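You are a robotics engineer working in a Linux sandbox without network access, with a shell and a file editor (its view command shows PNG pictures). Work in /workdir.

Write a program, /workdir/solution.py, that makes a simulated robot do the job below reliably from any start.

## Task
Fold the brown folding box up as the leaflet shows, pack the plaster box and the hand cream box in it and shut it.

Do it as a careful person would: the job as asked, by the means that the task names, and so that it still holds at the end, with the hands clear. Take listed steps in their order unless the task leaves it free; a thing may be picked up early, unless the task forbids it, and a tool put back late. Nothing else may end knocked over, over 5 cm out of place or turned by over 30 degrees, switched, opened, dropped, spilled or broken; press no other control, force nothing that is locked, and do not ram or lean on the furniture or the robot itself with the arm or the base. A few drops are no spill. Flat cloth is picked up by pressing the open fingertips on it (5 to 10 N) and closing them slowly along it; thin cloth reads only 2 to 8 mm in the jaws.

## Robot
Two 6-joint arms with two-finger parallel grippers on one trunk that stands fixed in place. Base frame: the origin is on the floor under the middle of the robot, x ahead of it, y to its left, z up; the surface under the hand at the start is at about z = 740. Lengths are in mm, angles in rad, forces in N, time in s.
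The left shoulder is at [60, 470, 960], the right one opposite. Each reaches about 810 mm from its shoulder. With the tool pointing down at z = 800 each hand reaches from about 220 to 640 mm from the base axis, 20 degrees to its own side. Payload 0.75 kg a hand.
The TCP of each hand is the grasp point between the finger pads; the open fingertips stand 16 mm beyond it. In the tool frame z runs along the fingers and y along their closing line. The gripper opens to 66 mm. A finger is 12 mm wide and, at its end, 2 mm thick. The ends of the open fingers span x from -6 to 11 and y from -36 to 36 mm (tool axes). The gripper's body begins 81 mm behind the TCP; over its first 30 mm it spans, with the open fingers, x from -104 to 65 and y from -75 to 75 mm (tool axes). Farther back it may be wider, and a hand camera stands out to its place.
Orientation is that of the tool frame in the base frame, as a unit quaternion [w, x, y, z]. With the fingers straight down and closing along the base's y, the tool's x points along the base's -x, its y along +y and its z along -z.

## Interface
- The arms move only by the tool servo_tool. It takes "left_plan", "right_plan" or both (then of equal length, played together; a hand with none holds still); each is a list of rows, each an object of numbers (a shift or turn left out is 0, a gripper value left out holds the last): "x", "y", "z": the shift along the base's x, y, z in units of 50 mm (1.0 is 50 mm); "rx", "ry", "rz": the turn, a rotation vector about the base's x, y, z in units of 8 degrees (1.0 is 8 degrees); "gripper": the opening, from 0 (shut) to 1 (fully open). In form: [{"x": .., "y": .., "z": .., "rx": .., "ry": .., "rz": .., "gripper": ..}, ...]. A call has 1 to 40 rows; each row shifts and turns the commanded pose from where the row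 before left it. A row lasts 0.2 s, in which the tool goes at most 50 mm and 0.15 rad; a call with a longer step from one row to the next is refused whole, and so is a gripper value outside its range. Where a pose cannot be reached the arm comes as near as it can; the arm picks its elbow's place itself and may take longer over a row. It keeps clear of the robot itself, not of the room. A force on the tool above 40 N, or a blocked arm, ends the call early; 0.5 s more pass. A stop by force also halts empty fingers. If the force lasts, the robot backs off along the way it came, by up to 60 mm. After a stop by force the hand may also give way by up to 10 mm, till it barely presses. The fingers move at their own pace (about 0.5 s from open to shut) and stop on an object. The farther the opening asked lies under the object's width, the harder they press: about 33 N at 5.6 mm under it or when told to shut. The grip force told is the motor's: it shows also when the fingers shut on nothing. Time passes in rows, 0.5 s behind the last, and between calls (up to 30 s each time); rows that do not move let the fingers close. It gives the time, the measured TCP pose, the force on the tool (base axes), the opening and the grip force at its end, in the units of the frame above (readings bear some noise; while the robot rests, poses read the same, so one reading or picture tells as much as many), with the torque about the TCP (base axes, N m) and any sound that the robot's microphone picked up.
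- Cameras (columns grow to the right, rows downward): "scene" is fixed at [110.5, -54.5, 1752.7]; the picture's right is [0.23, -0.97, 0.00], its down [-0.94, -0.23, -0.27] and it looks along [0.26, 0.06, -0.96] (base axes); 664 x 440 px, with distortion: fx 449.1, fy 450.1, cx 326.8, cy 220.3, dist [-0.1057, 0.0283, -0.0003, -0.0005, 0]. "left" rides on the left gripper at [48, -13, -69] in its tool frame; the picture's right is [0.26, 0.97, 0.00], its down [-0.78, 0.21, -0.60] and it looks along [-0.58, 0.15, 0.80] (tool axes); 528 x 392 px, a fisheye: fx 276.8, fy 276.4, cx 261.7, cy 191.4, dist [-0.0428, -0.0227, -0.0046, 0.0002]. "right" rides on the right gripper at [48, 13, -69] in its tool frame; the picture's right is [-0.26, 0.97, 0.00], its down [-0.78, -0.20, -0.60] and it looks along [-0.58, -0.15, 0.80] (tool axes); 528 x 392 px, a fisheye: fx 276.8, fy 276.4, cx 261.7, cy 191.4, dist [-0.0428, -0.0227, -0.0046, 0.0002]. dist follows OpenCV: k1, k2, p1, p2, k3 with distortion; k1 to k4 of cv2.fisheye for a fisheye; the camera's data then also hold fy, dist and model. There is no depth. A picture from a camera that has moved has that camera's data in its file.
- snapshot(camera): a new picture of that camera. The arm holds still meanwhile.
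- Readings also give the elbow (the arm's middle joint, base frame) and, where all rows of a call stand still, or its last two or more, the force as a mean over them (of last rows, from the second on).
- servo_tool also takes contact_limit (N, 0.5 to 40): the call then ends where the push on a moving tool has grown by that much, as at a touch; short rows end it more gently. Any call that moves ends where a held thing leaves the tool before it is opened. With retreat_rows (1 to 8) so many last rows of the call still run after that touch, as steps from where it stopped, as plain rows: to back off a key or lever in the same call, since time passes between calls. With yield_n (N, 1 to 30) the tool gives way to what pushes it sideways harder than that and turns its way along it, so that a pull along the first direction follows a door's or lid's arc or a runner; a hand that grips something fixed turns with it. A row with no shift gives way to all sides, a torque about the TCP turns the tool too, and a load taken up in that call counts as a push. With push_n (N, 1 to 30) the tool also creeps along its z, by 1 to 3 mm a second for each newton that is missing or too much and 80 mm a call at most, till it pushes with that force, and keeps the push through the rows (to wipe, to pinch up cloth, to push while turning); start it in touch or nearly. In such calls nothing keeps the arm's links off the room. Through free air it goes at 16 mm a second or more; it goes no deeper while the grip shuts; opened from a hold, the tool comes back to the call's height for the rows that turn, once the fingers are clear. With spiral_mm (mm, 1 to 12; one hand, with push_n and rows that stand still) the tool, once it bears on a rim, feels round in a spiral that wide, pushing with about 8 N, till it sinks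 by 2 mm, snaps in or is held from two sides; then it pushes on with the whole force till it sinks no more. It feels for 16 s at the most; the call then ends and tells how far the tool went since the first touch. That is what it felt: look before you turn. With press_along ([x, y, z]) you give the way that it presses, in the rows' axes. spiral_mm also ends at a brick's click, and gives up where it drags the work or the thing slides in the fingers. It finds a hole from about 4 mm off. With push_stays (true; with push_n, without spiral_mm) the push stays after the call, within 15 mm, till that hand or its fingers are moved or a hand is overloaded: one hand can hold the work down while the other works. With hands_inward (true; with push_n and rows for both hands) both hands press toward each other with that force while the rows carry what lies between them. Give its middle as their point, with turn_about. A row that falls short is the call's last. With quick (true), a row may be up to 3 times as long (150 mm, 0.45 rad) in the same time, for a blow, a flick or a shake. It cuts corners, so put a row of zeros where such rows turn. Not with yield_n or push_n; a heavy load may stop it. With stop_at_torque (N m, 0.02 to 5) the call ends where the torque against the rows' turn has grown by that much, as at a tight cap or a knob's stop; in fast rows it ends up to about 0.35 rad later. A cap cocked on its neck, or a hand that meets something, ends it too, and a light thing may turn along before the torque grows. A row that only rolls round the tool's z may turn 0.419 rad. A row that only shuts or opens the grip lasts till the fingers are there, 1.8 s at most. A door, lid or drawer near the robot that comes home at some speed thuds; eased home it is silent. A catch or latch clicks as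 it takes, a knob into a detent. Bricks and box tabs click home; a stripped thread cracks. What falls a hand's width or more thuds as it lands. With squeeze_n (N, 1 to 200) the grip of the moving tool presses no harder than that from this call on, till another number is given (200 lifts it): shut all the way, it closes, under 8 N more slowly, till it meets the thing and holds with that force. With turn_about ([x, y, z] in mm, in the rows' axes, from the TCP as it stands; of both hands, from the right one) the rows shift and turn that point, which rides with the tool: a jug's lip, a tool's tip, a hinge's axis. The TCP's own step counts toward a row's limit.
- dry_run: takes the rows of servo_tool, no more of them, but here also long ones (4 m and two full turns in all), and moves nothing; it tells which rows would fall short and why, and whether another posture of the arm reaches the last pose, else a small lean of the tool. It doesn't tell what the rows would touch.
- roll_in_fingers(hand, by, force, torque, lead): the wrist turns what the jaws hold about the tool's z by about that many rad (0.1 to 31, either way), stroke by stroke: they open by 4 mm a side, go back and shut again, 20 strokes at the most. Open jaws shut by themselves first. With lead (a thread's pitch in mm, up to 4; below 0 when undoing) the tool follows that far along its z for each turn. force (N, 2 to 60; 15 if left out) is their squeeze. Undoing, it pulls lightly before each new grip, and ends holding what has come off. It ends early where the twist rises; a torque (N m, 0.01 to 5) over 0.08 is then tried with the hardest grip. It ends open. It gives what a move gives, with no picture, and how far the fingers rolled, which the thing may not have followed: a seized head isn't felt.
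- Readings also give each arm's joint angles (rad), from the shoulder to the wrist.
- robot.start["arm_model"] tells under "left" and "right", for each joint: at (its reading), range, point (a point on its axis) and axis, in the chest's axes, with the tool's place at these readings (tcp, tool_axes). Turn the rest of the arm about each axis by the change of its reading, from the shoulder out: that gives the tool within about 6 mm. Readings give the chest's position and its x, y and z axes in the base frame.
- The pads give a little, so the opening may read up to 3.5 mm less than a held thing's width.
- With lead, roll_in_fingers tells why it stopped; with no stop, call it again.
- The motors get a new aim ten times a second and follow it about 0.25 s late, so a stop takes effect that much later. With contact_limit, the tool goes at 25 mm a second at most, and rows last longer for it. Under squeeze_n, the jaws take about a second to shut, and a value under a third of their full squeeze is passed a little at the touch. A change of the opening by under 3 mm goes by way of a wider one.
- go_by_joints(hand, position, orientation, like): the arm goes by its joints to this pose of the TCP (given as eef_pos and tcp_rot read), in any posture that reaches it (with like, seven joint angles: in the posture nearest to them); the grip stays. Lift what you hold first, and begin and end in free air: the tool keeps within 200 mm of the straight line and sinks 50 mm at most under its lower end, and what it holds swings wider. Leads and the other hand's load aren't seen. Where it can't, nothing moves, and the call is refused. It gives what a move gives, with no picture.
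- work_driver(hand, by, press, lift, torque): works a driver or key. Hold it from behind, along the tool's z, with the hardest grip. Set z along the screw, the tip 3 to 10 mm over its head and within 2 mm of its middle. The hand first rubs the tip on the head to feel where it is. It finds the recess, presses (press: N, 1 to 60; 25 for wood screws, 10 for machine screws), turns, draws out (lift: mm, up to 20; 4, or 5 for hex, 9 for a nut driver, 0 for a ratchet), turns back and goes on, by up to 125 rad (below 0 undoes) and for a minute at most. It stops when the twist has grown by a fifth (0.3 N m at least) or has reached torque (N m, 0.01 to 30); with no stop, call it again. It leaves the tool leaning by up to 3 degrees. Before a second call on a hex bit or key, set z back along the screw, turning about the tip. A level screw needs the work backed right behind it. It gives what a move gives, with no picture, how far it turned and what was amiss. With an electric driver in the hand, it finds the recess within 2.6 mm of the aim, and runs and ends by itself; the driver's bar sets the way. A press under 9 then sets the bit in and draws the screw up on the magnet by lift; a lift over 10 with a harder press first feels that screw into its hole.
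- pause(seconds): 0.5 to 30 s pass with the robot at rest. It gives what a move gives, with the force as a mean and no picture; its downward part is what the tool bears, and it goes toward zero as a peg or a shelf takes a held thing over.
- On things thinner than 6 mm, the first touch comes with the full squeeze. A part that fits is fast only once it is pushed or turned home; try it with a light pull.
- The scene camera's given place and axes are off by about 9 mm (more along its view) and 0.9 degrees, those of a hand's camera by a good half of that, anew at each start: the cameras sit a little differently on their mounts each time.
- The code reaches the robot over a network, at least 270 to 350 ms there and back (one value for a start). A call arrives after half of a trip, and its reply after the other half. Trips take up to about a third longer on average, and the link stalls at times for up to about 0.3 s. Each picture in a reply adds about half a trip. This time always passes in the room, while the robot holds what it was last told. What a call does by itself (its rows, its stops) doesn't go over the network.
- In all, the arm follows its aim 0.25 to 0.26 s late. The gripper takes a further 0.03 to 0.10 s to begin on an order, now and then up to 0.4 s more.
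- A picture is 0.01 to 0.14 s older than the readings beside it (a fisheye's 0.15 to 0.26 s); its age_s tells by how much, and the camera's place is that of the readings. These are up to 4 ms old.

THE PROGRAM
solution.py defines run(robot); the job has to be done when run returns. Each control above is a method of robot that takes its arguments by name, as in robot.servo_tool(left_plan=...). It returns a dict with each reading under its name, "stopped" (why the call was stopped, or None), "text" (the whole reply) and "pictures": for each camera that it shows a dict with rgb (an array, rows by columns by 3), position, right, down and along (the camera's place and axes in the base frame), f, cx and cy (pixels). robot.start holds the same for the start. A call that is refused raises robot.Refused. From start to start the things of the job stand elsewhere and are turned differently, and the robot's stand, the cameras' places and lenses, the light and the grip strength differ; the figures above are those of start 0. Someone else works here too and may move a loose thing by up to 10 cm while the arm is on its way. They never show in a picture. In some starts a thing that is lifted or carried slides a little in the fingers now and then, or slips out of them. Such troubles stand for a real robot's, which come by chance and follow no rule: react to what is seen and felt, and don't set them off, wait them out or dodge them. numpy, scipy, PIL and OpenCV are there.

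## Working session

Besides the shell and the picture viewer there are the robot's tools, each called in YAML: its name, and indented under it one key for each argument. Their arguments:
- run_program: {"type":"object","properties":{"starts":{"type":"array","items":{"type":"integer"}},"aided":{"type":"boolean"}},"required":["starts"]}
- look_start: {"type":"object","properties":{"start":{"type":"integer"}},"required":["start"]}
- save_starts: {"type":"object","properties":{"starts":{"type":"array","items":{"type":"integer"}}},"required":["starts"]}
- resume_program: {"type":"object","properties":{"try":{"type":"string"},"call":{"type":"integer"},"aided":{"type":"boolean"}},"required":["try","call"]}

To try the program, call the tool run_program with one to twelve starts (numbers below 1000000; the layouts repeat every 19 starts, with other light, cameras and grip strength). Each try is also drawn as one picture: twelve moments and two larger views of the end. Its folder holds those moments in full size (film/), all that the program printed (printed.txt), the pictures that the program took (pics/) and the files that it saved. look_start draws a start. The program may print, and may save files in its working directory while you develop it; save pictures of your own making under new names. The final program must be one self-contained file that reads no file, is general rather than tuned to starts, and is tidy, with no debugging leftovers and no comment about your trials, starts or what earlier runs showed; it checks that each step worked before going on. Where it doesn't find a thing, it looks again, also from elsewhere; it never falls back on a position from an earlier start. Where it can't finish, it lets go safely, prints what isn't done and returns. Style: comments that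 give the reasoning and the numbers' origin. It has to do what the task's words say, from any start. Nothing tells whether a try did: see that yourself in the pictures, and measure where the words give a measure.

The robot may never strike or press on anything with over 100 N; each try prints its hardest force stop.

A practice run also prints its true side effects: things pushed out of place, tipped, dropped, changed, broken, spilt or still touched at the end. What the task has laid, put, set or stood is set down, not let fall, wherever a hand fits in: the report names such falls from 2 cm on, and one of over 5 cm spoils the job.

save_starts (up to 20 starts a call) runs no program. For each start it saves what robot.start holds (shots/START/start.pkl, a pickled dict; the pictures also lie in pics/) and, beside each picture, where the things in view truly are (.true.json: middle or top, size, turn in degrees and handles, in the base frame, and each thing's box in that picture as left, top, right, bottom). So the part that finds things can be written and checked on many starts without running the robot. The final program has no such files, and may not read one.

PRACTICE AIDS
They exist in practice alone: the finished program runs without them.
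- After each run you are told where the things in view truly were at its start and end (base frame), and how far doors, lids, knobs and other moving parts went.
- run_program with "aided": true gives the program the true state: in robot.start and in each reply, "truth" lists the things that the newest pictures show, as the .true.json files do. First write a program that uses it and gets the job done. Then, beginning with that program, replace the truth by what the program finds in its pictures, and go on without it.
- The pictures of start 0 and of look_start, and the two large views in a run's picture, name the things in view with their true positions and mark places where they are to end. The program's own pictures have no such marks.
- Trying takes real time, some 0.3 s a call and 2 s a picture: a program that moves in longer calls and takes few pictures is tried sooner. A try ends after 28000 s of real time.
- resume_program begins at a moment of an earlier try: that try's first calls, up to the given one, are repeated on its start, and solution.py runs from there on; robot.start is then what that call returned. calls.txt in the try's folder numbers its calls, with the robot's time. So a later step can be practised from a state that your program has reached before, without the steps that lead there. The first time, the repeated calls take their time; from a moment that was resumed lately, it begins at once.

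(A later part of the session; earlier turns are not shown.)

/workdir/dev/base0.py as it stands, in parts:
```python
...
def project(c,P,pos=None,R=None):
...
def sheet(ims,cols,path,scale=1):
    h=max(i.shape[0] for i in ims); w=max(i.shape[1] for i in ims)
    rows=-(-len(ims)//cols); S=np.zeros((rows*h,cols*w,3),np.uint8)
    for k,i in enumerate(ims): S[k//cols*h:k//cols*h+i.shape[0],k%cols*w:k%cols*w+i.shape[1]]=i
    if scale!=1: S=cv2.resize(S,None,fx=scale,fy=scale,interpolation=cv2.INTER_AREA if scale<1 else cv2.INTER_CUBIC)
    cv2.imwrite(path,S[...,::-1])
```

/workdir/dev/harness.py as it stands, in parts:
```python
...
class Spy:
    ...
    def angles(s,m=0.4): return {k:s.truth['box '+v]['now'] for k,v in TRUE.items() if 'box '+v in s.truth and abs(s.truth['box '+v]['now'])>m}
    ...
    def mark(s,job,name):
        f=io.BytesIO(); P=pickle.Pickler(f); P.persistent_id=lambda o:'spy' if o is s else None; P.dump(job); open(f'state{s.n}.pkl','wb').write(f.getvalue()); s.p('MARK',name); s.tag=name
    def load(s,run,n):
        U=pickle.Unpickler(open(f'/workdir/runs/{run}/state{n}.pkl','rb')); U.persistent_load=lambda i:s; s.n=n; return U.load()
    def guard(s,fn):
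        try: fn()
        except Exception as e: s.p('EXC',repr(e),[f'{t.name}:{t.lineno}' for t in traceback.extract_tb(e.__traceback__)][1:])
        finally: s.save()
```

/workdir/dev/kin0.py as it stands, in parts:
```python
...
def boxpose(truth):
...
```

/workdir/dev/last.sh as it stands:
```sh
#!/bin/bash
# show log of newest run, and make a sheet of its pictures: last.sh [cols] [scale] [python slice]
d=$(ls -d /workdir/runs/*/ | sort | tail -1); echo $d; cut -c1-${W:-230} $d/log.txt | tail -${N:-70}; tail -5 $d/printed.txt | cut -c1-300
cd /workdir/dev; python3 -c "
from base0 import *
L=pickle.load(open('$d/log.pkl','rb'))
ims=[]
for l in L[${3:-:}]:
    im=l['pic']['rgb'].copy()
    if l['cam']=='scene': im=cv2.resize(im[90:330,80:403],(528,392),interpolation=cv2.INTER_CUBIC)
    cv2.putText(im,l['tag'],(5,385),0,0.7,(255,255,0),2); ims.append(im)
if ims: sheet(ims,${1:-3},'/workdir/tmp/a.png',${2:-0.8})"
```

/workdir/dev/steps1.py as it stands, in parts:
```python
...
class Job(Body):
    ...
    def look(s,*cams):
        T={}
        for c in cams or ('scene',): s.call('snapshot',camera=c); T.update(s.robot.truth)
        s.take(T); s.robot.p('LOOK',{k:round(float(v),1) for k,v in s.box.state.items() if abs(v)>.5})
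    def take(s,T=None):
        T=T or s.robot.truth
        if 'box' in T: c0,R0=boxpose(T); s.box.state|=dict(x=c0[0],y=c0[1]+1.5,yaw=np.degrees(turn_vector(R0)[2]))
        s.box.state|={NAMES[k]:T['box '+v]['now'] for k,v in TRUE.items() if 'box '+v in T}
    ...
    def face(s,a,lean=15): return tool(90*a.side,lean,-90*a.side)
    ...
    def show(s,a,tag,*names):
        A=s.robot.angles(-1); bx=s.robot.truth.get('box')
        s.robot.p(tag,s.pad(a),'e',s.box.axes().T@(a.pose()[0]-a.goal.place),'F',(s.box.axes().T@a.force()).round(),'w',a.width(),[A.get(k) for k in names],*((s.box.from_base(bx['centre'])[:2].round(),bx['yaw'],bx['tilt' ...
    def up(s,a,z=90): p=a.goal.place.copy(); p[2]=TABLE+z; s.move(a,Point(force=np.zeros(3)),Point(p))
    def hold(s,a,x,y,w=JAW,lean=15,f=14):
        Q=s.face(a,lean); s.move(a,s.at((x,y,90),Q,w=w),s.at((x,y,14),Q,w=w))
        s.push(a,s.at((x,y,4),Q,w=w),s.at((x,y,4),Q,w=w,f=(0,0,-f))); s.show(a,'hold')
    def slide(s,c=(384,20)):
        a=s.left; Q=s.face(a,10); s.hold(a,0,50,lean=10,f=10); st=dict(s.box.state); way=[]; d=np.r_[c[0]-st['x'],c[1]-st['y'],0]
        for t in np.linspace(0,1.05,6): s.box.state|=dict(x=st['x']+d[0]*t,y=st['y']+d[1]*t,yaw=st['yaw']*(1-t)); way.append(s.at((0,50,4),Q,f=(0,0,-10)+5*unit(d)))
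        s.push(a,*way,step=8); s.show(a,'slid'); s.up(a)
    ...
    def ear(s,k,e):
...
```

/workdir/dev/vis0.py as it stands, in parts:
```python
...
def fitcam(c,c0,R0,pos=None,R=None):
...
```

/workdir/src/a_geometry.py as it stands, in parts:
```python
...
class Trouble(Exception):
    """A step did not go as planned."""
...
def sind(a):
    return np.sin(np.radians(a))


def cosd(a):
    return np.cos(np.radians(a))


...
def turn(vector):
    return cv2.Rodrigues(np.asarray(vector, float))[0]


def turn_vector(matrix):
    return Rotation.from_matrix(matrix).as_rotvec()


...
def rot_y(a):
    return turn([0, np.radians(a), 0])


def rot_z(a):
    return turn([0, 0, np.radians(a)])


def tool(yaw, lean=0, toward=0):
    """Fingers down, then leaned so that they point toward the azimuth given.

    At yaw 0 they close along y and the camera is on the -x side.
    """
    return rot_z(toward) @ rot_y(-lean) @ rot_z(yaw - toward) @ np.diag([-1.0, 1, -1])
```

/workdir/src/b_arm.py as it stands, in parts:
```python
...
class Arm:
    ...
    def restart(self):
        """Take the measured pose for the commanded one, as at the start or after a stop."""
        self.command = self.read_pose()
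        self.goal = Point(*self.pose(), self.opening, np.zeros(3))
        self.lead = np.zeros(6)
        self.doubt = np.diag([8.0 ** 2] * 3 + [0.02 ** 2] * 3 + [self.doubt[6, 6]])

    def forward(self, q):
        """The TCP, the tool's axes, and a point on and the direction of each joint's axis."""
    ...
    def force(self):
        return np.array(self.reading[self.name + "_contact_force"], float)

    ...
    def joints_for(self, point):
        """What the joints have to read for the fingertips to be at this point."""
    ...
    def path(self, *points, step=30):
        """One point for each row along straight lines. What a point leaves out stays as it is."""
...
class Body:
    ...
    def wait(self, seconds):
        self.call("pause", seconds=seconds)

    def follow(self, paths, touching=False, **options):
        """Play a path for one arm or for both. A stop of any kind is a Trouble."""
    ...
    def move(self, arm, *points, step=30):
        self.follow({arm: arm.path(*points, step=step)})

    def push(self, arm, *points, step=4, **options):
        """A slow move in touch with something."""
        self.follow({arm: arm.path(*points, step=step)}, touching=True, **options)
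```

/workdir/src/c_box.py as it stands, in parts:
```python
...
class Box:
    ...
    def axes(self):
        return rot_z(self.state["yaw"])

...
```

```bash
cd /workdir && dev/last.sh
```

```text
/workdir/runs/027_start9/
11 -- 0 0 6 -8
13 push [140.3  29.9   1.8] e [0.8 1.8 1.9] F [ 5.  4. 16.] w 65.0 [0.1] [-0. -2.] 3.0 0
14 lift [127.2  20.4   7.1] e [-10.7  -7.6  -4.9] F [ 3. -4. -2.] w 66.2 [0.0] [-0. -2.] 3.0 0
15 lift [119.9  22.1  17.7] e [-12.4  -5.9  -7.9] F [ 2. -1. -2.] w 66.2 [0.0] [-0. -2.] 3.0 0
16 off [139.9  28.   27.7] e [-0.3 -0.2 -3.2] F [-3.  5.  0.] w 66.2 [0.0] [-0. -2.] 3.0 0
16 -- 0 0 9 -8
18 push [137.2  25.9   1.6] e [-2.3 -2.5  1.8] F [12. -3. 17.] w 66.1 [0.2] [-0. -2.] 3.0 0
19 lift [121.1  18.7   3.8] e [-16.8  -9.4  -7.6] F [ 3. -3. -2.] w 66.2 [0.0] [-1. -2.] 3.0 0
20 lift [113.9  21.7  12.1] e [-18.5  -6.2 -12.7] F [ 2. -2. -2.] w 66.2 [0.0] [-1. -2.] 3.0 0
21 off [139.3  29.3  26.2] e [-0.9  1.3 -4.5] F [-3.  3.  0.] w 66.2 [0.0] [-1. -2.] 3.0 0
21 -- -3 0 7 -3
23 push [139.   25.4   5.5] e [-0.5 -2.9  5.7] F [7. 0. 8.] w 65.3 [0.0] [-0. -1.] 3.0 0
24 lift [124.   21.2   4.6] e [-14.   -6.9  -7.1] F [ 2. -2. -2.] w 66.1 [0.0] [-0. -1.] 3.0 0
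25 lift [117.3  23.2  14.5] e [-15.2  -5.  -10.6] F [ 2. -1. -1.] w 66.1 [0.0] [-0. -1.] 3.0 0
26 off [138.6  28.9  26.1] e [-1.6  0.9 -4.7] F [-4.  3.  1.] w 66.1 [0.0] [-0. -1.] 3.0 0
26 -- 4 0 7 -8
28 push [138.7  26.8  -0.7] e [-0.8 -1.4 -0.6] F [ 8. -2. 13.] w 66.1 [0.0] [-0. -1.] 3.0 0
29 lift [136.1  27.6   6.9] e [-1.9 -0.8 -5.4] F [11. -3. -3.] w 66.1 [7.6] [-0. -1.] 3.0 0
30 lift [118.8  20.5  16.8] e [-13.5  -7.4  -8.6] F [ 5. -3. -1.] w 66.1 [0.1] [-2. -0.] 4.0 0
31 off [139.8  28.1  28.5] e [-0.4  0.2 -2.4] F [-5.  3.  0.] w 66.1 [0.1] [-2. -0.] 4.0 0
31 -- 15 0 6 -3
33 push [140.   27.7  -0.1] e [ 0.5 -0.9  0.1] F [ 9. -4.  4.] w 66.1 [0.1] [-0. -1.] 4.0 0
34 lift [126.2  20.7   8. ] e [-11.5  -7.4  -3.8] F [-0. -0. -1.] w 66.1 [0.0] [-0. -1.] 4.0 0
35 lift [121.9  20.2  18.8] e [-10.2  -7.9  -6.7] F [ 6. -5. -2.] w 66.1 [0.0] [-0. -1.] 4.0 0
36 off [140.6  27.3  28.8] e [ 0.5 -0.8 -2. ] F [-6.  4.  1.] w 66.1 [0.0] [-0. -1.] 4.0 0
36 -- 0 15 7 -8
38 push [140.6  28.    3.3] e [ 1.  -0.9  3.3] F [11. -3. 17.] w 64.8 [0.5] [-0. -2.] 4.0 0
39 lift [125.9  23.8   5.2] e [-12.   -4.1  -6.8] F [ 2. -2. -1.] w 65.8 [0.3] [-0. -2.] 4.0 0
40 lift [119.3  24.4  16.6] e [-13.1  -3.6  -9. ] F [ 4. -2. -3.] w 65.8 [0.3] [-0. -2.] 4.0 0
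41 off [139.7  28.4  29.6] e [-0.5  0.3 -1.3] F [-3.  3.  1.] w 65.8 [0.3] [-0. -2.] 4.0 0
```

```bash
cd /workdir
cat > dev/steps2.py <<'EOF'
from steps1 import *
import steps1
class Job(steps1.Job):
    def side(s,k,r0=0,Y=28,name=None,X=86.5,W=53,top=131,hold=8):
        a=s.left; name=name or 'side'+'LR'[k>0]; Q=lambda l:rot_y(k*l)@s.face(a,15); out=(k,0,0)
        def at(t,r,fr=0,ft=0,fz=0,l=8,dz=0): return s.at((k*(X+r*cosd(t)),Y,1.3+r*sind(t)+dz),Q(l),out,f=(-k*(fr*cosd(t)+ft*sind(t)),0,-fr*sind(t)+ft*cosd(t)+fz))
        d=6 if r0==0 else min(W*sind(r0)-4,14)
        def under(t,f=1):
            e=np.array([W*cosd(t)+1.5*sind(t)-d*sind(12),W*sind(t)-1.5*cosd(t)-d*cosd(12)]); return at(np.degrees(np.arctan2(e[1],e[0])),np.hypot(*e)+(1-f)*6,f*np.interp(t,[10,30,60],[8,6,0]),f*min(4,(t-r0)/3))
        p=under(r0,0); s.move(a,p._replace(place=p.place+[0,0,80]),p._replace(place=p.place+[0,0,15])); s.push(a,p,under(r0),step=3); s.show(a,'push',name)
        s.push(a,*[under(t) for t in np.linspace(r0,75,9)]); s.show(a,'under',name)
        s.push(a,*[at(t,W-13,0,5,l=np.interp(t,[90,131,160],[8,5,0])) for t in np.linspace(85,top,6)]); s.show(a,'over',name)
        s.wait(hold); s.show(a,'held',name)
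        s.move(a,at(100,W-8,l=5),at(90,90,l=5),step=10); s.show(a,'off',name)
    def invert(s,top=40):
        L,R=s.arms; t=s.box.state['near side']; s.up(R); s.hold(L,99,40,w=0,f=16)
        def at(u,w,dz=0,f=0):
            p=np.array([-173-32*cosd(t),-35,32*sind(t)+dz]); return s.at(rot_y(u)@p+[86.5,0,1.5],rot_y(t-90+u*.55)@s.face(R,15),w=w,f=(0,0,f))
        s.move(R,at(0,40,60),at(0,40)); s.push(R,at(0,0)); s.show(R,'grip','sideL','sideR','wingR')
        s.push(R,*[at(u,0,f=3) for u in np.linspace(5,top,6)],step=10); s.show(R,'tilt','sideL','sideR','wingR'); s.wait(6); s.look('scene'); s.box.state|=s.keep
        s.push(R,*[at(u,0) for u in np.linspace(top,20,3)],step=10); s.up(L)
        s.push(R,*[at(u,0) for u in np.linspace(20,0,3)],step=10); s.show(R,'down','sideL','sideR','wingR'); s.push(R,at(0,40)); s.up(R)
EOF
cat > solution.py <<'EOF'
import sys; sys.path.insert(0,'/workdir/dev')
from steps2 import *
def run(robot):
    s=Spy(robot); s.guard(lambda:main(s))
def main(spy):
    s=Job(spy); L,R=s.arms
    s.look(); s.slide((364,45)); s.look(); s.hold(R,-10,-35,46,18); s.look(); s.side(-1); s.look('left','scene'); spy.mark(s,'near')
    s.keep=dict(s.box.state); s.invert(); s.look('left','scene'); spy.mark(s,'inverted')
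    s.hold(R,10,-35,46,18); s.side(1,s.box.state['far side'],hold=25); s.up(R); s.look('left','right','scene'); spy.mark(s,'sides')
EOF
```

```text
(no output)
```

run_program:
  starts: [9]
  aided: true

```text
start 9: the program ran to its end; ended at 27 s after 11 calls; force stops 0; side effects: order box is still touched; picture: runs/028_start9/film.png
truly, at the start (base frame, mm): brown folding box middle [422.0, 66.0, 741.0], turned 4.0 degrees; plaster box middle [495.0, -320.0, 751.0], turned -171.0 degrees; brown folding box inside top [422.0, 68.0, 743.0], turned 4.0 degrees; hand cream box middle [576.0, -211.0, 753.0], turned 147.0 degrees; brown folding box inner wall middle [432.0, -96.0, 741.0], turned to -0.0 degrees (shut 90.0, open 0.0); brown folding box left side middle [309.0, 59.0, 741.0], turned to -0.0 degrees (shut 90.0, open 0.0); brown folding box left back ear middle [302.0, 161.0, 741.0], turned to 0.0 degrees (shut 90.0, open 0.0); brown folding box wall top middle [430.0, -67.0, 741.0], turned to -0.0 degrees (shut 90.0, open 0.0); brown folding box back wall middle [415.0, 169.0, 741.0], turned to -0.0 degrees (shut 90.0, open 0.0); brown folding box left front ear middle [316.0, -44.0, 741.0], turned to -0.0 degrees (shut 90.0, open 0.0); brown folding box front wall middle [428.0, -37.0, 741.0], turned to -0.0 degrees (shut 90.0, open 0.0); brown folding box left lid wing middle [307.0, 263.0, 741.0], turned to 0.0 degrees (shut 90.0, open 0.0); yellow-taped parcel middle [388.0, -435.0, 761.0], turned -93.0 degrees; brown folding box lid middle [409.0, 267.0, 741.0], turned to 0.0 degrees (shut 90.0, open 0.0); brown folding box right side middle [535.0, 73.0, 741.0], turned to -0.0 degrees (shut 90.0, open 0.0);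 brown folding box right back ear middle [528.0, 175.0, 741.0], turned to 0.0 degrees (shut 90.0, open 0.0)
truly, at the end (base frame, mm): brown folding box middle [371.0, 44.0, 741.0], turned 3.0 degrees; plaster box middle [495.0, -320.0, 751.0], turned -171.0 degrees; brown folding box inside top [371.0, 45.0, 743.0], turned 3.0 degrees; hand cream box middle [576.0, -211.0, 753.0], turned 147.0 degrees; brown folding box left side middle [258.0, 38.0, 742.0], turned to 0.4 degrees (shut 90.0, open 0.0); brown folding box front wall middle [376.0, -59.0, 742.0], turned to 0.1 degrees (shut 90.0, open 0.0); brown folding box left back ear middle [253.0, 140.0, 742.0], turned to 0.2 degrees (shut 90.0, open 0.0); brown folding box wall top middle [377.0, -89.0, 742.0], turned to 0.0 degrees (shut 90.0, open 0.0); brown folding box left front ear middle [263.0, -64.0, 742.0], turned to -0.0 degrees (shut 90.0, open 0.0); brown folding box inner wall middle [379.0, -119.0, 742.0], turned to 0.0 degrees (shut 90.0, open 0.0); brown folding box back wall middle [365.0, 147.0, 741.0], turned to 0.0 degrees (shut 90.0, open 0.0); brown folding box right side middle [484.0, 50.0, 742.0], turned to 0.1 degrees (shut 90.0, open 0.0); brown folding box right front ear middle [489.0, -53.0, 742.0], turned to 0.0 degrees (shut 90.0, open 0.0); brown folding box left lid wing middle [258.0, 243.0, 742.0], turned to 0.0 degrees (shut 90.0, open 0.0); brown folding box right back ear middle [478.0, 152.0, 742.0], turned to 0.1 degrees (shut 90.0, open 0.0); brown folding box lid middle [360.0, 245.0, 742.0], turned to -0.0 degrees (shut 90.0, open 0.0)
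truly, parts that move: brown folding box inner wall turns from 90 (shut) to 0 (open) degrees: -0 at the start, -0 to -0 on the way, 0 at the end; brown folding box left side turns from 90 (shut) to 0 (open) degrees: -0 at the start, -0 to 0.4 on the way, 0.4 at the end; brown folding box left back ear turns from 90 (shut) to 0 (open) degrees: 0 at the start, 0 to 0.2 on the way, 0.2 at the end; brown folding box wall top turns from 90 (shut) to 0 (open) degrees: -0 at the start, -0 to -0 on the way, 0 at the end; brown folding box back wall turns from 90 (shut) to 0 (open) degrees: -0 at the start, -0 to 0.1 on the way, 0 at the end; brown folding box left front ear turns from 90 (shut) to 0 (open) degrees: -0 at the start, -0 to -0 on the way, -0 at the end; brown folding box front wall turns from 90 (shut) to 0 (open) degrees: -0 at the start, -0 to 0.1 on the way, 0.1 at the end; brown folding box left lid wing turns from 90 (shut) to 0 (open) degrees: 0 at the start, 0 to 0 on the way, 0 at the end
```

```bash
cd /workdir && dev/last.sh 3 0.7 3:
```

```text
/workdir/runs/028_start9/
2 LOOK {'x': 421.8, 'y': 67.3, 'yaw': 3.6}
4 hold [-1.6 51.4  2.9] e [-1.6  1.4 -1. ] F [-0. -2. 14.] w 65.9 [] [ 0. -2.] 4.0 0
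5 slid [-2.2 51.2  3.8] e [-2.2  1.2 -0.2] F [ 4. -1.  6.] w 65.9 [] [ 9. -2.] 3.0 0
7 LOOK {'x': 369.6, 'y': 43.1, 'yaw': 2.7}
9 hold [-12.  -32.6   5.1] e [-2.   2.5  1.1] F [ 3.  5. 23.] w 46.3 [] [1. 1.] 3.0 0
10 LOOK {'x': 370.7, 'y': 45.3, 'yaw': 2.9}
11    ! left hand out of reach, approached as far as the arm can: row 7 (row 7: the arm would meet the robot's body; short by 7.0 mm and 0.0 rad)
11 EXC Trouble('a move fell short') ['<lambda>:4', 'main:7', 'side:10', 'move:230', 'follow:224']
```

```bash
cd /workdir && cat > solution.py <<'EOF'
import sys; sys.path.insert(0,'/workdir/dev')
from steps2 import *
def run(robot):
    s=Spy(robot); s.guard(lambda:main(s))
def main(spy):
    s=Job(spy); L,R=s.arms
    s.move(R,Point(np.array([330,-400,1000.]),tool(0)))
    def ok(a,pt):
        tcp,ax=a.forward(a.joints_for(pt))[:2]; d=tcp-a.command[0]; v=turn_vector(ax@a.command[1].T)
        r=spy.r.dry_run(**{a.name+'_plan':[dict(zip(("x","y","z","rx","ry","rz"),np.r_[d/50,np.degrees(v)/8].tolist()))]}); s.txt=r['text']; return 'body' not in r['text'] and 'short by' not in r['text']
    a=L; a.offsets*=0; a.restart()
    for yaw in (90,-90):
      s.move(a,Point(np.array([330,60,790.]),tool(yaw)))
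      for y in (0,80,200):
        out=[]
        for l,m,dy in ((0,0,0),(8,0,0),(8,15,0),(8,35,0),(8,15,25),(8,15,-25),(16,15,0)):
            Q=rot_z(dy)@rot_y(-l)@tool(yaw,m,-90); lo,hi=190,270
            try:
                for i in range(5):
                    x=(lo+hi)/2
                    if ok(a,s.at((x,y,-5),Q,(-1,0,0))): hi=x
                    else: lo=x
            except OutOfReach: hi=-1
            out.append(hi)
        spy.p(yaw,y,out)
    spy.p(s.txt)
EOF
cat > dev/t9.py <<'EOF'
from vis0 import *
ims=[]
for k in (0,1,2,3,5,7,9,12):
    st=pickle.load(open(f'../shots/{k}/start.pkl','rb')); c=st['pictures']['scene']; T=json.load(open(f'../shots/{k}/pics/000_scene.true.json'))
    c0,R0=boxpose(T); f=fitcam(c,c0,R0)
    X,Y=np.meshgrid(np.arange(700,100,-2.),np.arange(600,-500,-2.),indexing='ij'); u=project(c,np.dstack([X,Y,X*0+740]),f['pos'],f['R']).astype(np.float32)
    im=cv2.remap(c['rgb'],u[...,0],u[...,1],cv2.INTER_LINEAR); im[(700-240)//2,::6]=(255,0,0); ims.append(im)
sheet(ims,3,'../tmp/a.png',0.9)
EOF
cd dev && python3 t9.py
```

```text
Traceback (most recent call last):
  File "/workdir/dev/t9.py", line 5, in <module>
    c0,R0=boxpose(T); f=fitcam(c,c0,R0)
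          ~~~~~~~^^^
  File "/workdir/dev/kin0.py", line 27, in boxpose
    A=[0j];B=[complex(*T['box']['centre'][:2])]
                       ~^^^^^^^
KeyError: 'box'
```

resume_program:
  try: "028_start9"
  call: 1
  aided: true

```text
start 9: the program ran to its end; ended at 84 s after 199 calls; force stops 0; side effects: none; picture: runs/029_start9/film.png
truly, at the start (base frame, mm): brown folding box middle [422.0, 66.0, 741.0], turned 4.0 degrees; plaster box middle [495.0, -320.0, 751.0], turned -171.0 degrees; brown folding box inside top [422.0, 68.0, 743.0], turned 4.0 degrees; hand cream box middle [576.0, -211.0, 753.0], turned 147.0 degrees; brown folding box inner wall middle [432.0, -96.0, 741.0], turned to -0.0 degrees (shut 90.0, open 0.0); brown folding box left side middle [309.0, 59.0, 741.0], turned to -0.0 degrees (shut 90.0, open 0.0); brown folding box left back ear middle [302.0, 161.0, 741.0], turned to 0.0 degrees (shut 90.0, open 0.0); brown folding box wall top middle [430.0, -67.0, 741.0], turned to -0.0 degrees (shut 90.0, open 0.0); brown folding box back wall middle [415.0, 169.0, 741.0], turned to -0.0 degrees (shut 90.0, open 0.0); brown folding box left front ear middle [316.0, -44.0, 741.0], turned to -0.0 degrees (shut 90.0, open 0.0); brown folding box front wall middle [428.0, -37.0, 741.0], turned to -0.0 degrees (shut 90.0, open 0.0); brown folding box left lid wing middle [307.0, 263.0, 741.0], turned to 0.0 degrees (shut 90.0, open 0.0); yellow-taped parcel middle [388.0, -435.0, 761.0], turned -93.0 degrees; brown folding box lid middle [409.0, 267.0, 741.0], turned to 0.0 degrees (shut 90.0, open 0.0); brown folding box right side middle [535.0, 73.0, 741.0], turned to -0.0 degrees (shut 90.0, open 0.0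); brown folding box right back ear middle [528.0, 175.0, 741.0], turned to 0.0 degrees (shut 90.0, open 0.0)
truly, at the end (base frame, mm): brown folding box middle [422.0, 66.0, 741.0], turned 4.0 degrees; plaster box middle [495.0, -320.0, 751.0], turned -171.0 degrees; brown folding box inside top [422.0, 68.0, 743.0], turned 4.0 degrees; hand cream box middle [576.0, -211.0, 753.0], turned 147.0 degrees; brown folding box left side middle [309.0, 59.0, 741.0], turned to -0.0 degrees (shut 90.0, open 0.0); brown folding box left back ear middle [302.0, 161.0, 741.0], turned to 0.0 degrees (shut 90.0, open 0.0); brown folding box left front ear middle [316.0, -44.0, 741.0], turned to -0.0 degrees (shut 90.0, open 0.0); brown folding box back wall middle [415.0, 169.0, 741.0], turned to -0.0 degrees (shut 90.0, open 0.0); brown folding box front wall middle [428.0, -37.0, 741.0], turned to -0.0 degrees (shut 90.0, open 0.0); brown folding box wall top middle [430.0, -67.0, 741.0], turned to -0.0 degrees (shut 90.0, open 0.0); brown folding box inner wall middle [432.0, -96.0, 741.0], turned to -0.0 degrees (shut 90.0, open 0.0); brown folding box right side middle [535.0, 73.0, 741.0], turned to -0.0 degrees (shut 90.0, open 0.0); brown folding box left lid wing middle [307.0, 263.0, 741.0], turned to 0.0 degrees (shut 90.0, open 0.0); brown folding box lid middle [409.0, 267.0, 741.0], turned to 0.0 degrees (shut 90.0, open 0.0); brown folding box right back ear middle [528.0, 175.0, 741.0], turned to 0.0 degrees (shut 90.0, open 0.0); brown folding box right front ear middle [541.0, -29.0, 741.0], turned to -0.0 degrees (shut 90.0, open 0.0)
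truly, parts that move: brown folding box inner wall turns from 90 (shut) to 0 (open) degrees: -0 at the start, -0 to -0 on the way, -0 at the end; brown folding box left side turns from 90 (shut) to 0 (open) degrees: -0 at the start, -0 to -0 on the way, -0 at the end; brown folding box left back ear turns from 90 (shut) to 0 (open) degrees: 0 at the start, 0 to 0 on the way, 0 at the end; brown folding box wall top turns from 90 (shut) to 0 (open) degrees: -0 at the start, -0 to -0 on the way, -0 at the end; brown folding box back wall turns from 90 (shut) to 0 (open) degrees: -0 at the start, -0 to -0 on the way, -0 at the end; brown folding box left front ear turns from 90 (shut) to 0 (open) degrees: -0 at the start, -0 to -0 on the way, -0 at the end; brown folding box front wall turns from 90 (shut) to 0 (open) degrees: -0 at the start, -0 to -0 on the way, -0 at the end; brown folding box left lid wing turns from 90 (shut) to 0 (open) degrees: 0 at the start, 0 to 0 on the way, 0 at the end
```

```bash
cd /workdir && dev/last.sh
```

```text
/workdir/runs/029_start9/
3 90 0 [212.5, 227.5, 227.5, 255.0, 270, 217.5, -1]
3 90 80 [202.5, 227.5, 227.5, 255.0, 270, 217.5, -1]
3 90 200 [215.0, 227.5, 227.5, 227.5, 270, 217.5, 260.0]
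4 -90 0 [220.0, 232.5, 232.5, 242.5, 242.5, 225.0, 247.5]
4 -90 80 [220.0, 232.5, 232.5, 242.5, 242.5, 225.0, 247.5]
4 -90 200 [220.0, 232.5, 232.5, -1, 245.0, 225.0, 252.5]
4 every row is in reach
```

View /workdir/tmp/a.png

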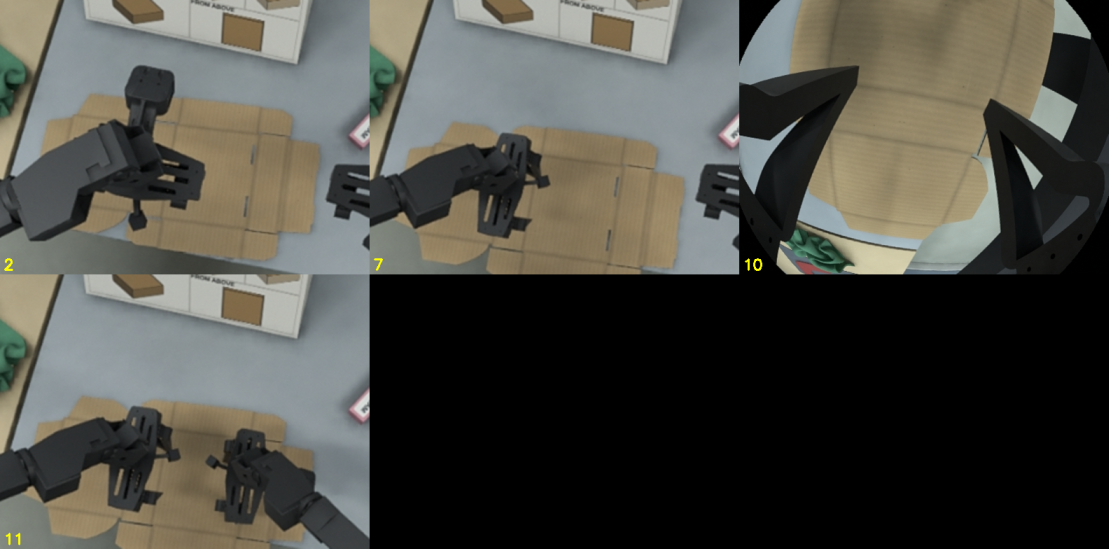

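```bash
cd /workdir/dev && sed -i 's/^    c0,R0=boxpose(T); f=fitcam(c,c0,R0)/    try: c0,R0=boxpose(T); f=fitcam(c,c0,R0)\n    except KeyError: continue/; s/for k in (0,1,2,3,5,7,9,12)/for k in (0,1,2,3,5,7,9,12,15,16)/' t9.py && python3 t9.py
```

```text
Traceback (most recent call last):
  File "/workdir/dev/t9.py", line 9, in <module>
    sheet(ims,3,'../tmp/a.png',0.9)
    ~~~~~^^^^^^^^^^^^^^^^^^^^^^^^^^
  File "/workdir/dev/base0.py", line 62, in sheet
    h=max(i.shape[0] for i in ims); w=max(i.shape[1] for i in ims)
ValueError: max() iterable argument is empty
```

View /workdir/tmp/a.png

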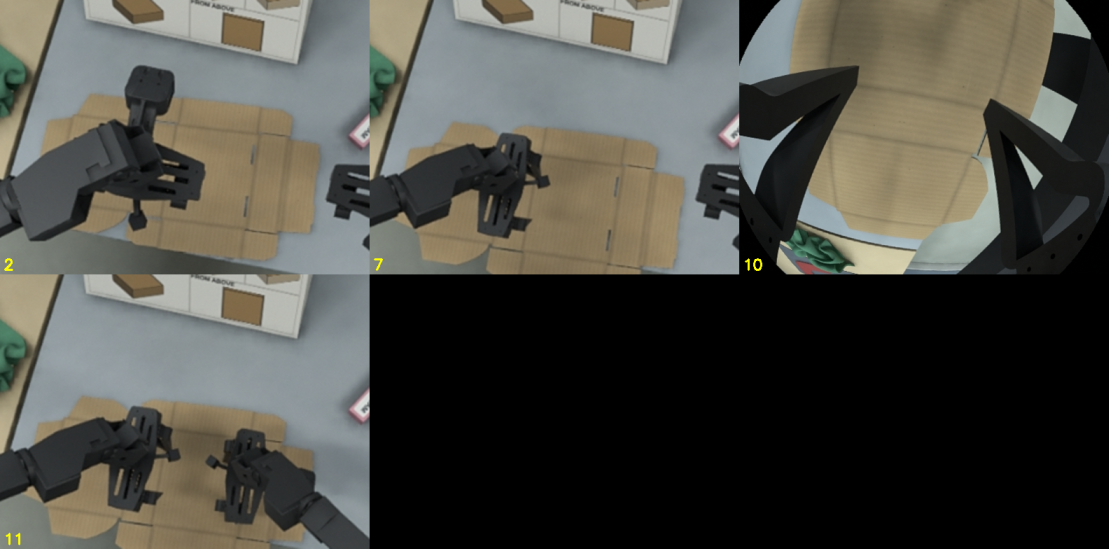

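```bash
cd /workdir/dev && python3 -c "
import json;d=json.load(open('../shots/0/pics/000_scene.true.json'));print(type(d),list(d)[:5])" && sed -i "s/000_scene.true.json'))/000_scene.true.json'))['things']/" t9.py && python3 t9.py && echo done
```

```text
<class 'dict'> ['time_s', 'things']Traceback (most recent call last):
  File "/workdir/dev/t9.py", line 7, in <module>
    X,Y=np.meshgrid(np.arange(700,100,-2.),np.arange(600,-500,-2.),indexing='ij'); u=project(c,np.dstack([X,Y,X*0+740]),f['pos'],f['R']).astype(np.float32)
                                                                                                                        ~^^^^^^^
TypeError: 'NoneType' object is not subscriptable
```

```bash
cd /workdir/dev && sed -i "s/^    except KeyError: continue/    except KeyError: continue\n    if f is None: continue/" t9.py && python3 t9.py && echo done
```

```text
done
```

View /workdir/tmp/a.png

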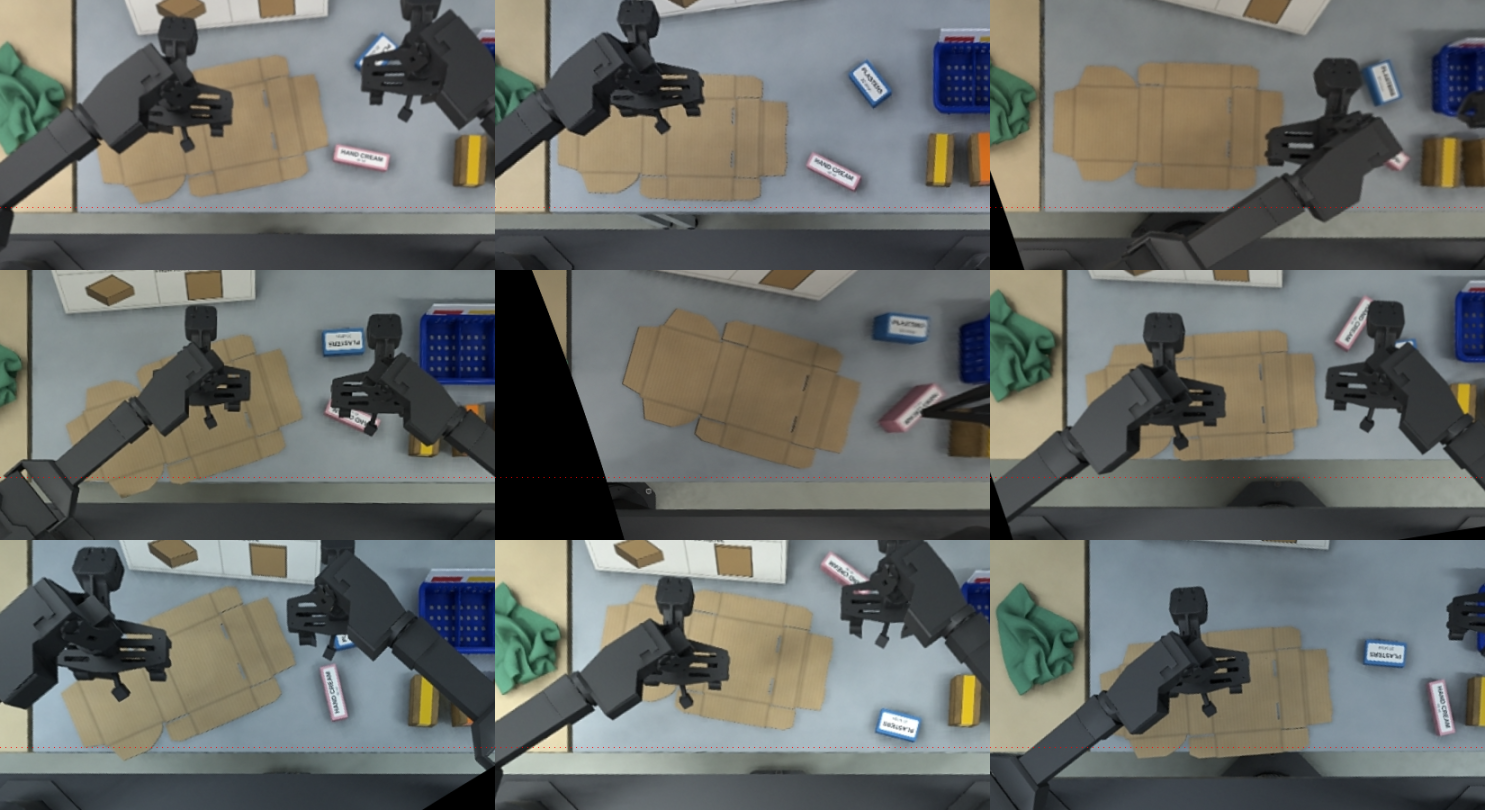

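```bash
cd /workdir && cat > solution.py <<'EOF'
import sys; sys.path.insert(0,'/workdir/dev')
from steps1 import *
def run(robot):
    s=Spy(robot); s.guard(lambda:main(s))
def main(spy):
    s=spy.load('025_start9',11); L,R=s.arms; a=L; k=1; name='sideR'
    for l,m,N in ((8,8,13),(8,8,17),(5,0,17)):
        def at(t,r,fr=0,ft=0,fz=0,dz=0):
            return s.at((86.5+r*cosd(t),28,.5+r*sind(t)+dz),rot_y(l)@s.face(a,m),(1,0,0),f=(-(fr*cosd(t)+ft*sind(t)),0,-fr*sind(t)+ft*cosd(t)+fz))
        def both(*pts,brace=0,step=3): s.follow({L:L.path(*pts,step=step),R:R.path(Point(force=s.box.axes()@[brace,0,-14]))},touching=True)
        spy.p('--',l,m,N); s.take()
        s.move(a,at(0,58,dz=40),at(0,58,dz=10))
        s.push(a,at(0,58),at(0,58,fz=-2),at(0,53,5,fz=-2),step=3); both(at(0,53,N,fz=-2),brace=N-6); s.show(a,'push',name); spy.p('R',R.force())
        for t in (5,10,15,20,30,40): s.push(a,at(t,53,N,3),step=3); s.show(a,t,name)
        spy.p('R',R.force()); ok=spy.angles().get(name,0)>15
        both(at(40,53,4)); s.move(a,at(30,62)); s.show(a,'off',name)
        if ok: break
EOF
```

```text
(no output)
```

resume_program:
  try: "025_start9"
  call: 11
  aided: true

```text
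start 9: the program ran to its end; ended at 42 s after 11 calls; force stops 0; side effects: order box is still touched; picture: runs/030_start9/film.png
truly, at the start (base frame, mm): brown folding box middle [422.0, 66.0, 741.0], turned 4.0 degrees; plaster box middle [495.0, -320.0, 751.0], turned -171.0 degrees; brown folding box inside top [422.0, 68.0, 743.0], turned 4.0 degrees; hand cream box middle [576.0, -211.0, 753.0], turned 147.0 degrees; brown folding box inner wall middle [432.0, -96.0, 741.0], turned to -0.0 degrees (shut 90.0, open 0.0); brown folding box left side middle [309.0, 59.0, 741.0], turned to -0.0 degrees (shut 90.0, open 0.0); brown folding box left back ear middle [302.0, 161.0, 741.0], turned to 0.0 degrees (shut 90.0, open 0.0); brown folding box wall top middle [430.0, -67.0, 741.0], turned to -0.0 degrees (shut 90.0, open 0.0); brown folding box back wall middle [415.0, 169.0, 741.0], turned to -0.0 degrees (shut 90.0, open 0.0); brown folding box left front ear middle [316.0, -44.0, 741.0], turned to -0.0 degrees (shut 90.0, open 0.0); brown folding box front wall middle [428.0, -37.0, 741.0], turned to -0.0 degrees (shut 90.0, open 0.0); brown folding box left lid wing middle [307.0, 263.0, 741.0], turned to 0.0 degrees (shut 90.0, open 0.0); yellow-taped parcel middle [388.0, -435.0, 761.0], turned -93.0 degrees; brown folding box lid middle [409.0, 267.0, 741.0], turned to 0.0 degrees (shut 90.0, open 0.0); brown folding box right side middle [535.0, 73.0, 741.0], turned to -0.0 degrees (shut 90.0, open 0.0); brown folding box right back ear middle [528.0, 175.0, 741.0], turned to 0.0 degrees (shut 90.0, open 0.0)
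truly, at the end (base frame, mm): brown folding box middle [358.0, 68.0, 741.0], turned 6.0 degrees; plaster box middle [495.0, -320.0, 751.0], turned -171.0 degrees; brown folding box inside top [358.0, 70.0, 743.0], turned 6.0 degrees; hand cream box middle [576.0, -211.0, 753.0], turned 147.0 degrees; brown folding box right side middle [470.0, 80.0, 744.0], turned to 6.0 degrees (shut 90.0, open 0.0); brown folding box front wall middle [369.0, -35.0, 741.0], turned to 0.0 degrees (shut 90.0, open 0.0); brown folding box right back ear middle [459.0, 182.0, 744.0], turned to 0.1 degrees (shut 90.0, open 0.0); brown folding box wall top middle [372.0, -64.0, 742.0], turned to 0.0 degrees (shut 90.0, open 0.0); brown folding box inner wall middle [376.0, -93.0, 742.0], turned to 0.0 degrees (shut 90.0, open 0.0); brown folding box right front ear middle [481.0, -21.0, 744.0], turned to -0.0 degrees (shut 90.0, open 0.0); brown folding box left side middle [245.0, 56.0, 742.0], turned to 0.3 degrees (shut 90.0, open 0.0); brown folding box left front ear middle [257.0, -46.0, 742.0], turned to -0.0 degrees (shut 90.0, open 0.0); brown folding box back wall middle [347.0, 171.0, 741.0], turned to 0.0 degrees (shut 90.0, open 0.0); brown folding box right lid wing middle [437.0, 283.0, 742.0], turned to 0.1 degrees (shut 90.0, open 0.0); brown folding box left back ear middle [234.0, 158.0, 742.0], turned to 0.1 degrees (shut 90.0, open 0.0); brown folding box lid middle [336.0, 268.0, 742.0], turned to -0.0 degrees (shut 90.0, open 0.0)
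truly, parts that move: brown folding box inner wall turns from 90 (shut) to 0 (open) degrees: -0 at the start, -0 to -0 on the way, 0 at the end; brown folding box left side turns from 90 (shut) to 0 (open) degrees: -0 at the start, -0 to 0.3 on the way, 0.3 at the end; brown folding box left back ear turns from 90 (shut) to 0 (open) degrees: 0 at the start, 0 to 0.1 on the way, 0.1 at the end; brown folding box wall top turns from 90 (shut) to 0 (open) degrees: -0 at the start, -0 to -0 on the way, 0 at the end; brown folding box back wall turns from 90 (shut) to 0 (open) degrees: -0 at the start, -0 to -0 on the way, 0 at the end; brown folding box left front ear turns from 90 (shut) to 0 (open) degrees: -0 at the start, -0 to -0 on the way, -0 at the end; brown folding box front wall turns from 90 (shut) to 0 (open) degrees: -0 at the start, -0 to -0 on the way, 0 at the end; brown folding box left lid wing turns from 90 (shut) to 0 (open) degrees: 0 at the start, 0 to 0 on the way, -0 at the end
```

```bash
cd /workdir && dev/last.sh
```

```text
/workdir/runs/030_start9/
11 -- 8 8 13
14 push [136.9  27.2   0.3] e [-2.5 -1.1  0.2] F [14.  1.  4.] w 66.0 [0.1] [-0. -2.] 3.0 0
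14 R [-10.6  -2.   15.7]
15 5 [135.1  28.5   1.2] e [-4.2  0.1 -3.3] F [14.  3. -2.] w 66.1 [0.7] [-1. -2.] 4.0 0
16 10 [135.   28.9   4.4] e [-3.7  0.4 -4.5] F [18. -0. -2.] w 66.0 [4.1] [-1. -2.] 4.0 0
17 15 [134.3  29.3   7.5] e [-3.4  0.8 -6.1] F [15.  0. -2.] w 66.0 [7.5] [-2. -2.] 4.0 0
18 20 [133.   30.5   9.7] e [-3.3  1.8 -8.1] F [15.  2. -3.] w 66.0 [10.0] [-2. -2.] 5.0 0
19 30 [129.3  33.7  14.4] e [ -3.1   5.  -11.6] F [15.  1. -2.] w 66.0 [15.1] [-5. -2.] 6.0 0
20 40 [126.   34.5  22.4] e [ -1.    5.9 -11.3] F [15.  1. -1.] w 66.0 [24.0] [-5. -2.] 6.0 0
20 R [-10.2  -1.7  17.4]
22 off [139.4  27.7  28.3] e [-0.8 -0.2 -3. ] F [-4.  3.  1.] w 66.0 [6.0] [-5. -2.] 6.0 0
```

```bash
cd /workdir && cat > dev/steps2.py <<'EOF'
from steps1 import *
import steps1
UP=np.array([0,0,1.])
class Job(steps1.Job):
    def arc(s,h,u,Q0):
        h=np.r_[h,0.]; u=np.r_[u,0.]
        def at(t,r,fr=0,ft=0,fz=0,l=8,dz=0,w=JAW,finger=1):
            rad=u*cosd(t)+UP*sind(t); tan=UP*cosd(t)-u*sind(t)
            return s.at(h+r*rad+UP*(.5+dz),turn(np.cross(UP,u)*np.radians(l))@Q0,u*finger,w,-fr*rad+ft*tan+fz*UP)
        return at
    def braced(s,a,*pts,step=3,share=.55):
        o=s.left if a is s.right else s.right; path=a.path(*pts,step=step); fz=o.goal.force[2]
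        s.follow({a:path,o:[o.goal._replace(force=np.r_[-share*p.force[:2],fz]) for p in path]},touching=True)
    def pry(s,a,at,W,N,T,top,*names):
        s.move(a,at(0,W+6,dz=80),at(0,W+6,dz=10))
        s.braced(a,at(0,W+6),at(0,W+6,fz=-2),at(0,W,4,fz=-2),at(0,W,N,fz=-2)); s.show(a,'push',*names)
        s.braced(a,*[at(t,W,N,T) for t in np.linspace(4,top/2,3)],step=W/15); s.show(a,'half',*names)
        s.braced(a,*[at(t,W,N,T) for t in np.linspace(top/2,top,4)],step=W/15); s.show(a,'pried',*names)
        s.braced(a,at(top,W,0,0),at(top-5,W+10),step=10); s.show(a,'rest',*names)
    def side(s,k,Y=28,name=None,X=86.5,W=53,top=131,hold=8):
        a=s.left; name=name or 'side'+'LR'[k>0]; at=s.arc((k*X,Y),(k,0),s.face(a,10))
        s.pry(a,at,W,14,6,45,name); r0=s.robot.angles().get(name,0)
        if r0<10: raise Trouble('no lift')
        d=min(W*sind(r0)-4,14)
        def under(t,f=1):
            e=np.array([W*cosd(t)+1.5*sind(t)-d*sind(12),1+W*sind(t)-1.5*cosd(t)-d*cosd(12)]); return at(np.degrees(np.arctan2(e[1],e[0])),np.hypot(*e)+(1-f)*7,f*np.interp(t,[10,30,60],[8,6,0]),f*min(4,(t-r0)/3))
        s.braced(a,under(r0,0),under(r0)); s.braced(a,*[under(t) for t in np.linspace(r0,75,9)],step=4); s.show(a,'under',name)
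        s.braced(a,*[at(t,W-13,0,5,l=np.interp(t,[90,131,160],[8,5,0])) for t in np.linspace(85,top,6)],step=4); s.show(a,'over',name)
        s.wait(hold); s.show(a,'held',name)
        s.braced(a,at(100,W-8,l=5),at(90,90,l=5),step=10); s.show(a,'off',name)
EOF
cat > solution.py <<'EOF'
import sys; sys.path.insert(0,'/workdir/dev')
from steps2 import *
def run(robot):
    s=Spy(robot); s.guard(lambda:main(s))
def main(spy):
    s=Job(spy); L,R=s.arms
    s.look(); s.slide((378,50)); s.look(); s.hold(R,0,-30,66,22); s.look()
    s.side(-1); s.take(); s.side(1,hold=28); s.look('left','scene'); spy.mark(s,'sides')
    s.ear(-1,1); s.look('left'); s.ear(1,1); s.look('left','scene')
EOF
```

```text
(no output)
```

run_program:
  starts: [9]
  aided: true

```text
start 9: the program ran to its end; ended at 72 s after 25 calls; force stops 0; side effects: order box is still touched; picture: runs/031_start9/film.png
truly, at the start (base frame, mm): brown folding box middle [422.0, 66.0, 741.0], turned 4.0 degrees; plaster box middle [495.0, -320.0, 751.0], turned -171.0 degrees; brown folding box inside top [422.0, 68.0, 743.0], turned 4.0 degrees; hand cream box middle [576.0, -211.0, 753.0], turned 147.0 degrees; brown folding box inner wall middle [432.0, -96.0, 741.0], turned to -0.0 degrees (shut 90.0, open 0.0); brown folding box left side middle [309.0, 59.0, 741.0], turned to -0.0 degrees (shut 90.0, open 0.0); brown folding box left back ear middle [302.0, 161.0, 741.0], turned to 0.0 degrees (shut 90.0, open 0.0); brown folding box wall top middle [430.0, -67.0, 741.0], turned to -0.0 degrees (shut 90.0, open 0.0); brown folding box back wall middle [415.0, 169.0, 741.0], turned to -0.0 degrees (shut 90.0, open 0.0); brown folding box left front ear middle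 [316.0, -44.0, 741.0], turned to -0.0 degrees (shut 90.0, open 0.0); brown folding box front wall middle [428.0, -37.0, 741.0], turned to -0.0 degrees (shut 90.0, open 0.0); brown folding box left lid wing middle [307.0, 263.0, 741.0], turned to 0.0 degrees (shut 90.0, open 0.0); yellow-taped parcel middle [388.0, -435.0, 761.0], turned -93.0 degrees; brown folding box lid middle [409.0, 267.0, 741.0], turned to 0.0 degrees (shut 90.0, open 0.0); brown folding box right side middle [535.0, 73.0, 741.0], turned to -0.0 degrees (shut 90.0, open 0.0); brown folding box right back ear middle [528.0, 175.0, 741.0], turned to 0.0 degrees (shut 90.0, open 0.0)
truly, at the end (base frame, mm): brown folding box middle [384.0, 47.0, 741.0], turned 5.0 degrees; plaster box middle [495.0, -320.0, 751.0], turned -171.0 degrees; brown folding box inside top [384.0, 48.0, 743.0], turned 5.0 degrees; hand cream box middle [576.0, -211.0, 753.0], turned 147.0 degrees; brown folding box right side middle [497.0, 57.0, 742.0], turned to 0.0 degrees (shut 90.0, open 0.0); brown folding box front wall middle [393.0, -56.0, 742.0], turned to 0.1 degrees (shut 90.0, open 0.0); brown folding box right back ear middle [488.0, 159.0, 742.0], turned to 0.1 degrees (shut 90.0, open 0.0); brown folding box wall top middle [395.0, -86.0, 742.0], turned to 0.0 degrees (shut 90.0, open 0.0); brown folding box left side middle [287.0, 38.0, 766.0], turned to 67.3 degrees (shut 90.0, open 0.0); brown folding box left front ear middle [296.0, -64.0, 766.0], turned to 0.0 degrees (shut 90.0, open 0.0); brown folding box inner wall middle [398.0, -115.0, 742.0], turned to -0.0 degrees (shut 90.0, open 0.0); brown folding box right front ear middle [505.0, -46.0, 742.0], turned to 0.0 degrees (shut 90.0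, open 0.0); brown folding box back wall middle [375.0, 150.0, 741.0], turned to 0.0 degrees (shut 90.0, open 0.0); brown folding box left back ear middle [279.0, 140.0, 766.0], turned to 0.2 degrees (shut 90.0, open 0.0); brown folding box right lid wing middle [468.0, 259.0, 742.0], turned to 0.0 degrees (shut 90.0, open 0.0); brown folding box lid middle [366.0, 247.0, 742.0], turned to -0.0 degrees (shut 90.0, open 0.0)
truly, parts that move: brown folding box inner wall turns from 90 (shut) to 0 (open) degrees: -0 at the start, -0 to -0 on the way, -0 at the end; brown folding box left side turns from 90 (shut) to 0 (open) degrees: -0 at the start, -0 to 115.5 on the way, 67.3 at the end; brown folding box left back ear turns from 90 (shut) to 0 (open) degrees: 0 at the start, 0 to 0.2 on the way, 0.2 at the end; brown folding box wall top turns from 90 (shut) to 0 (open) degrees: -0 at the start, -0 to -0 on the way, 0 at the end; brown folding box back wall turns from 90 (shut) to 0 (open) degrees: -0 at the start, -0 to 0.1 on the way, 0 at the end; brown folding box left front ear turns from 90 (shut) to 0 (open) degrees: -0 at the start, -0 to -0 on the way, 0 at the end; brown folding box front wall turns from 90 (shut) to 0 (open) degrees: -0 at the start, -0 to 0.1 on the way, 0.1 at the end; brown folding box left lid wing turns from 90 (shut) to 0 (open) degrees: 0 at the start, 0 to 0 on the way, 0 at the end
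```

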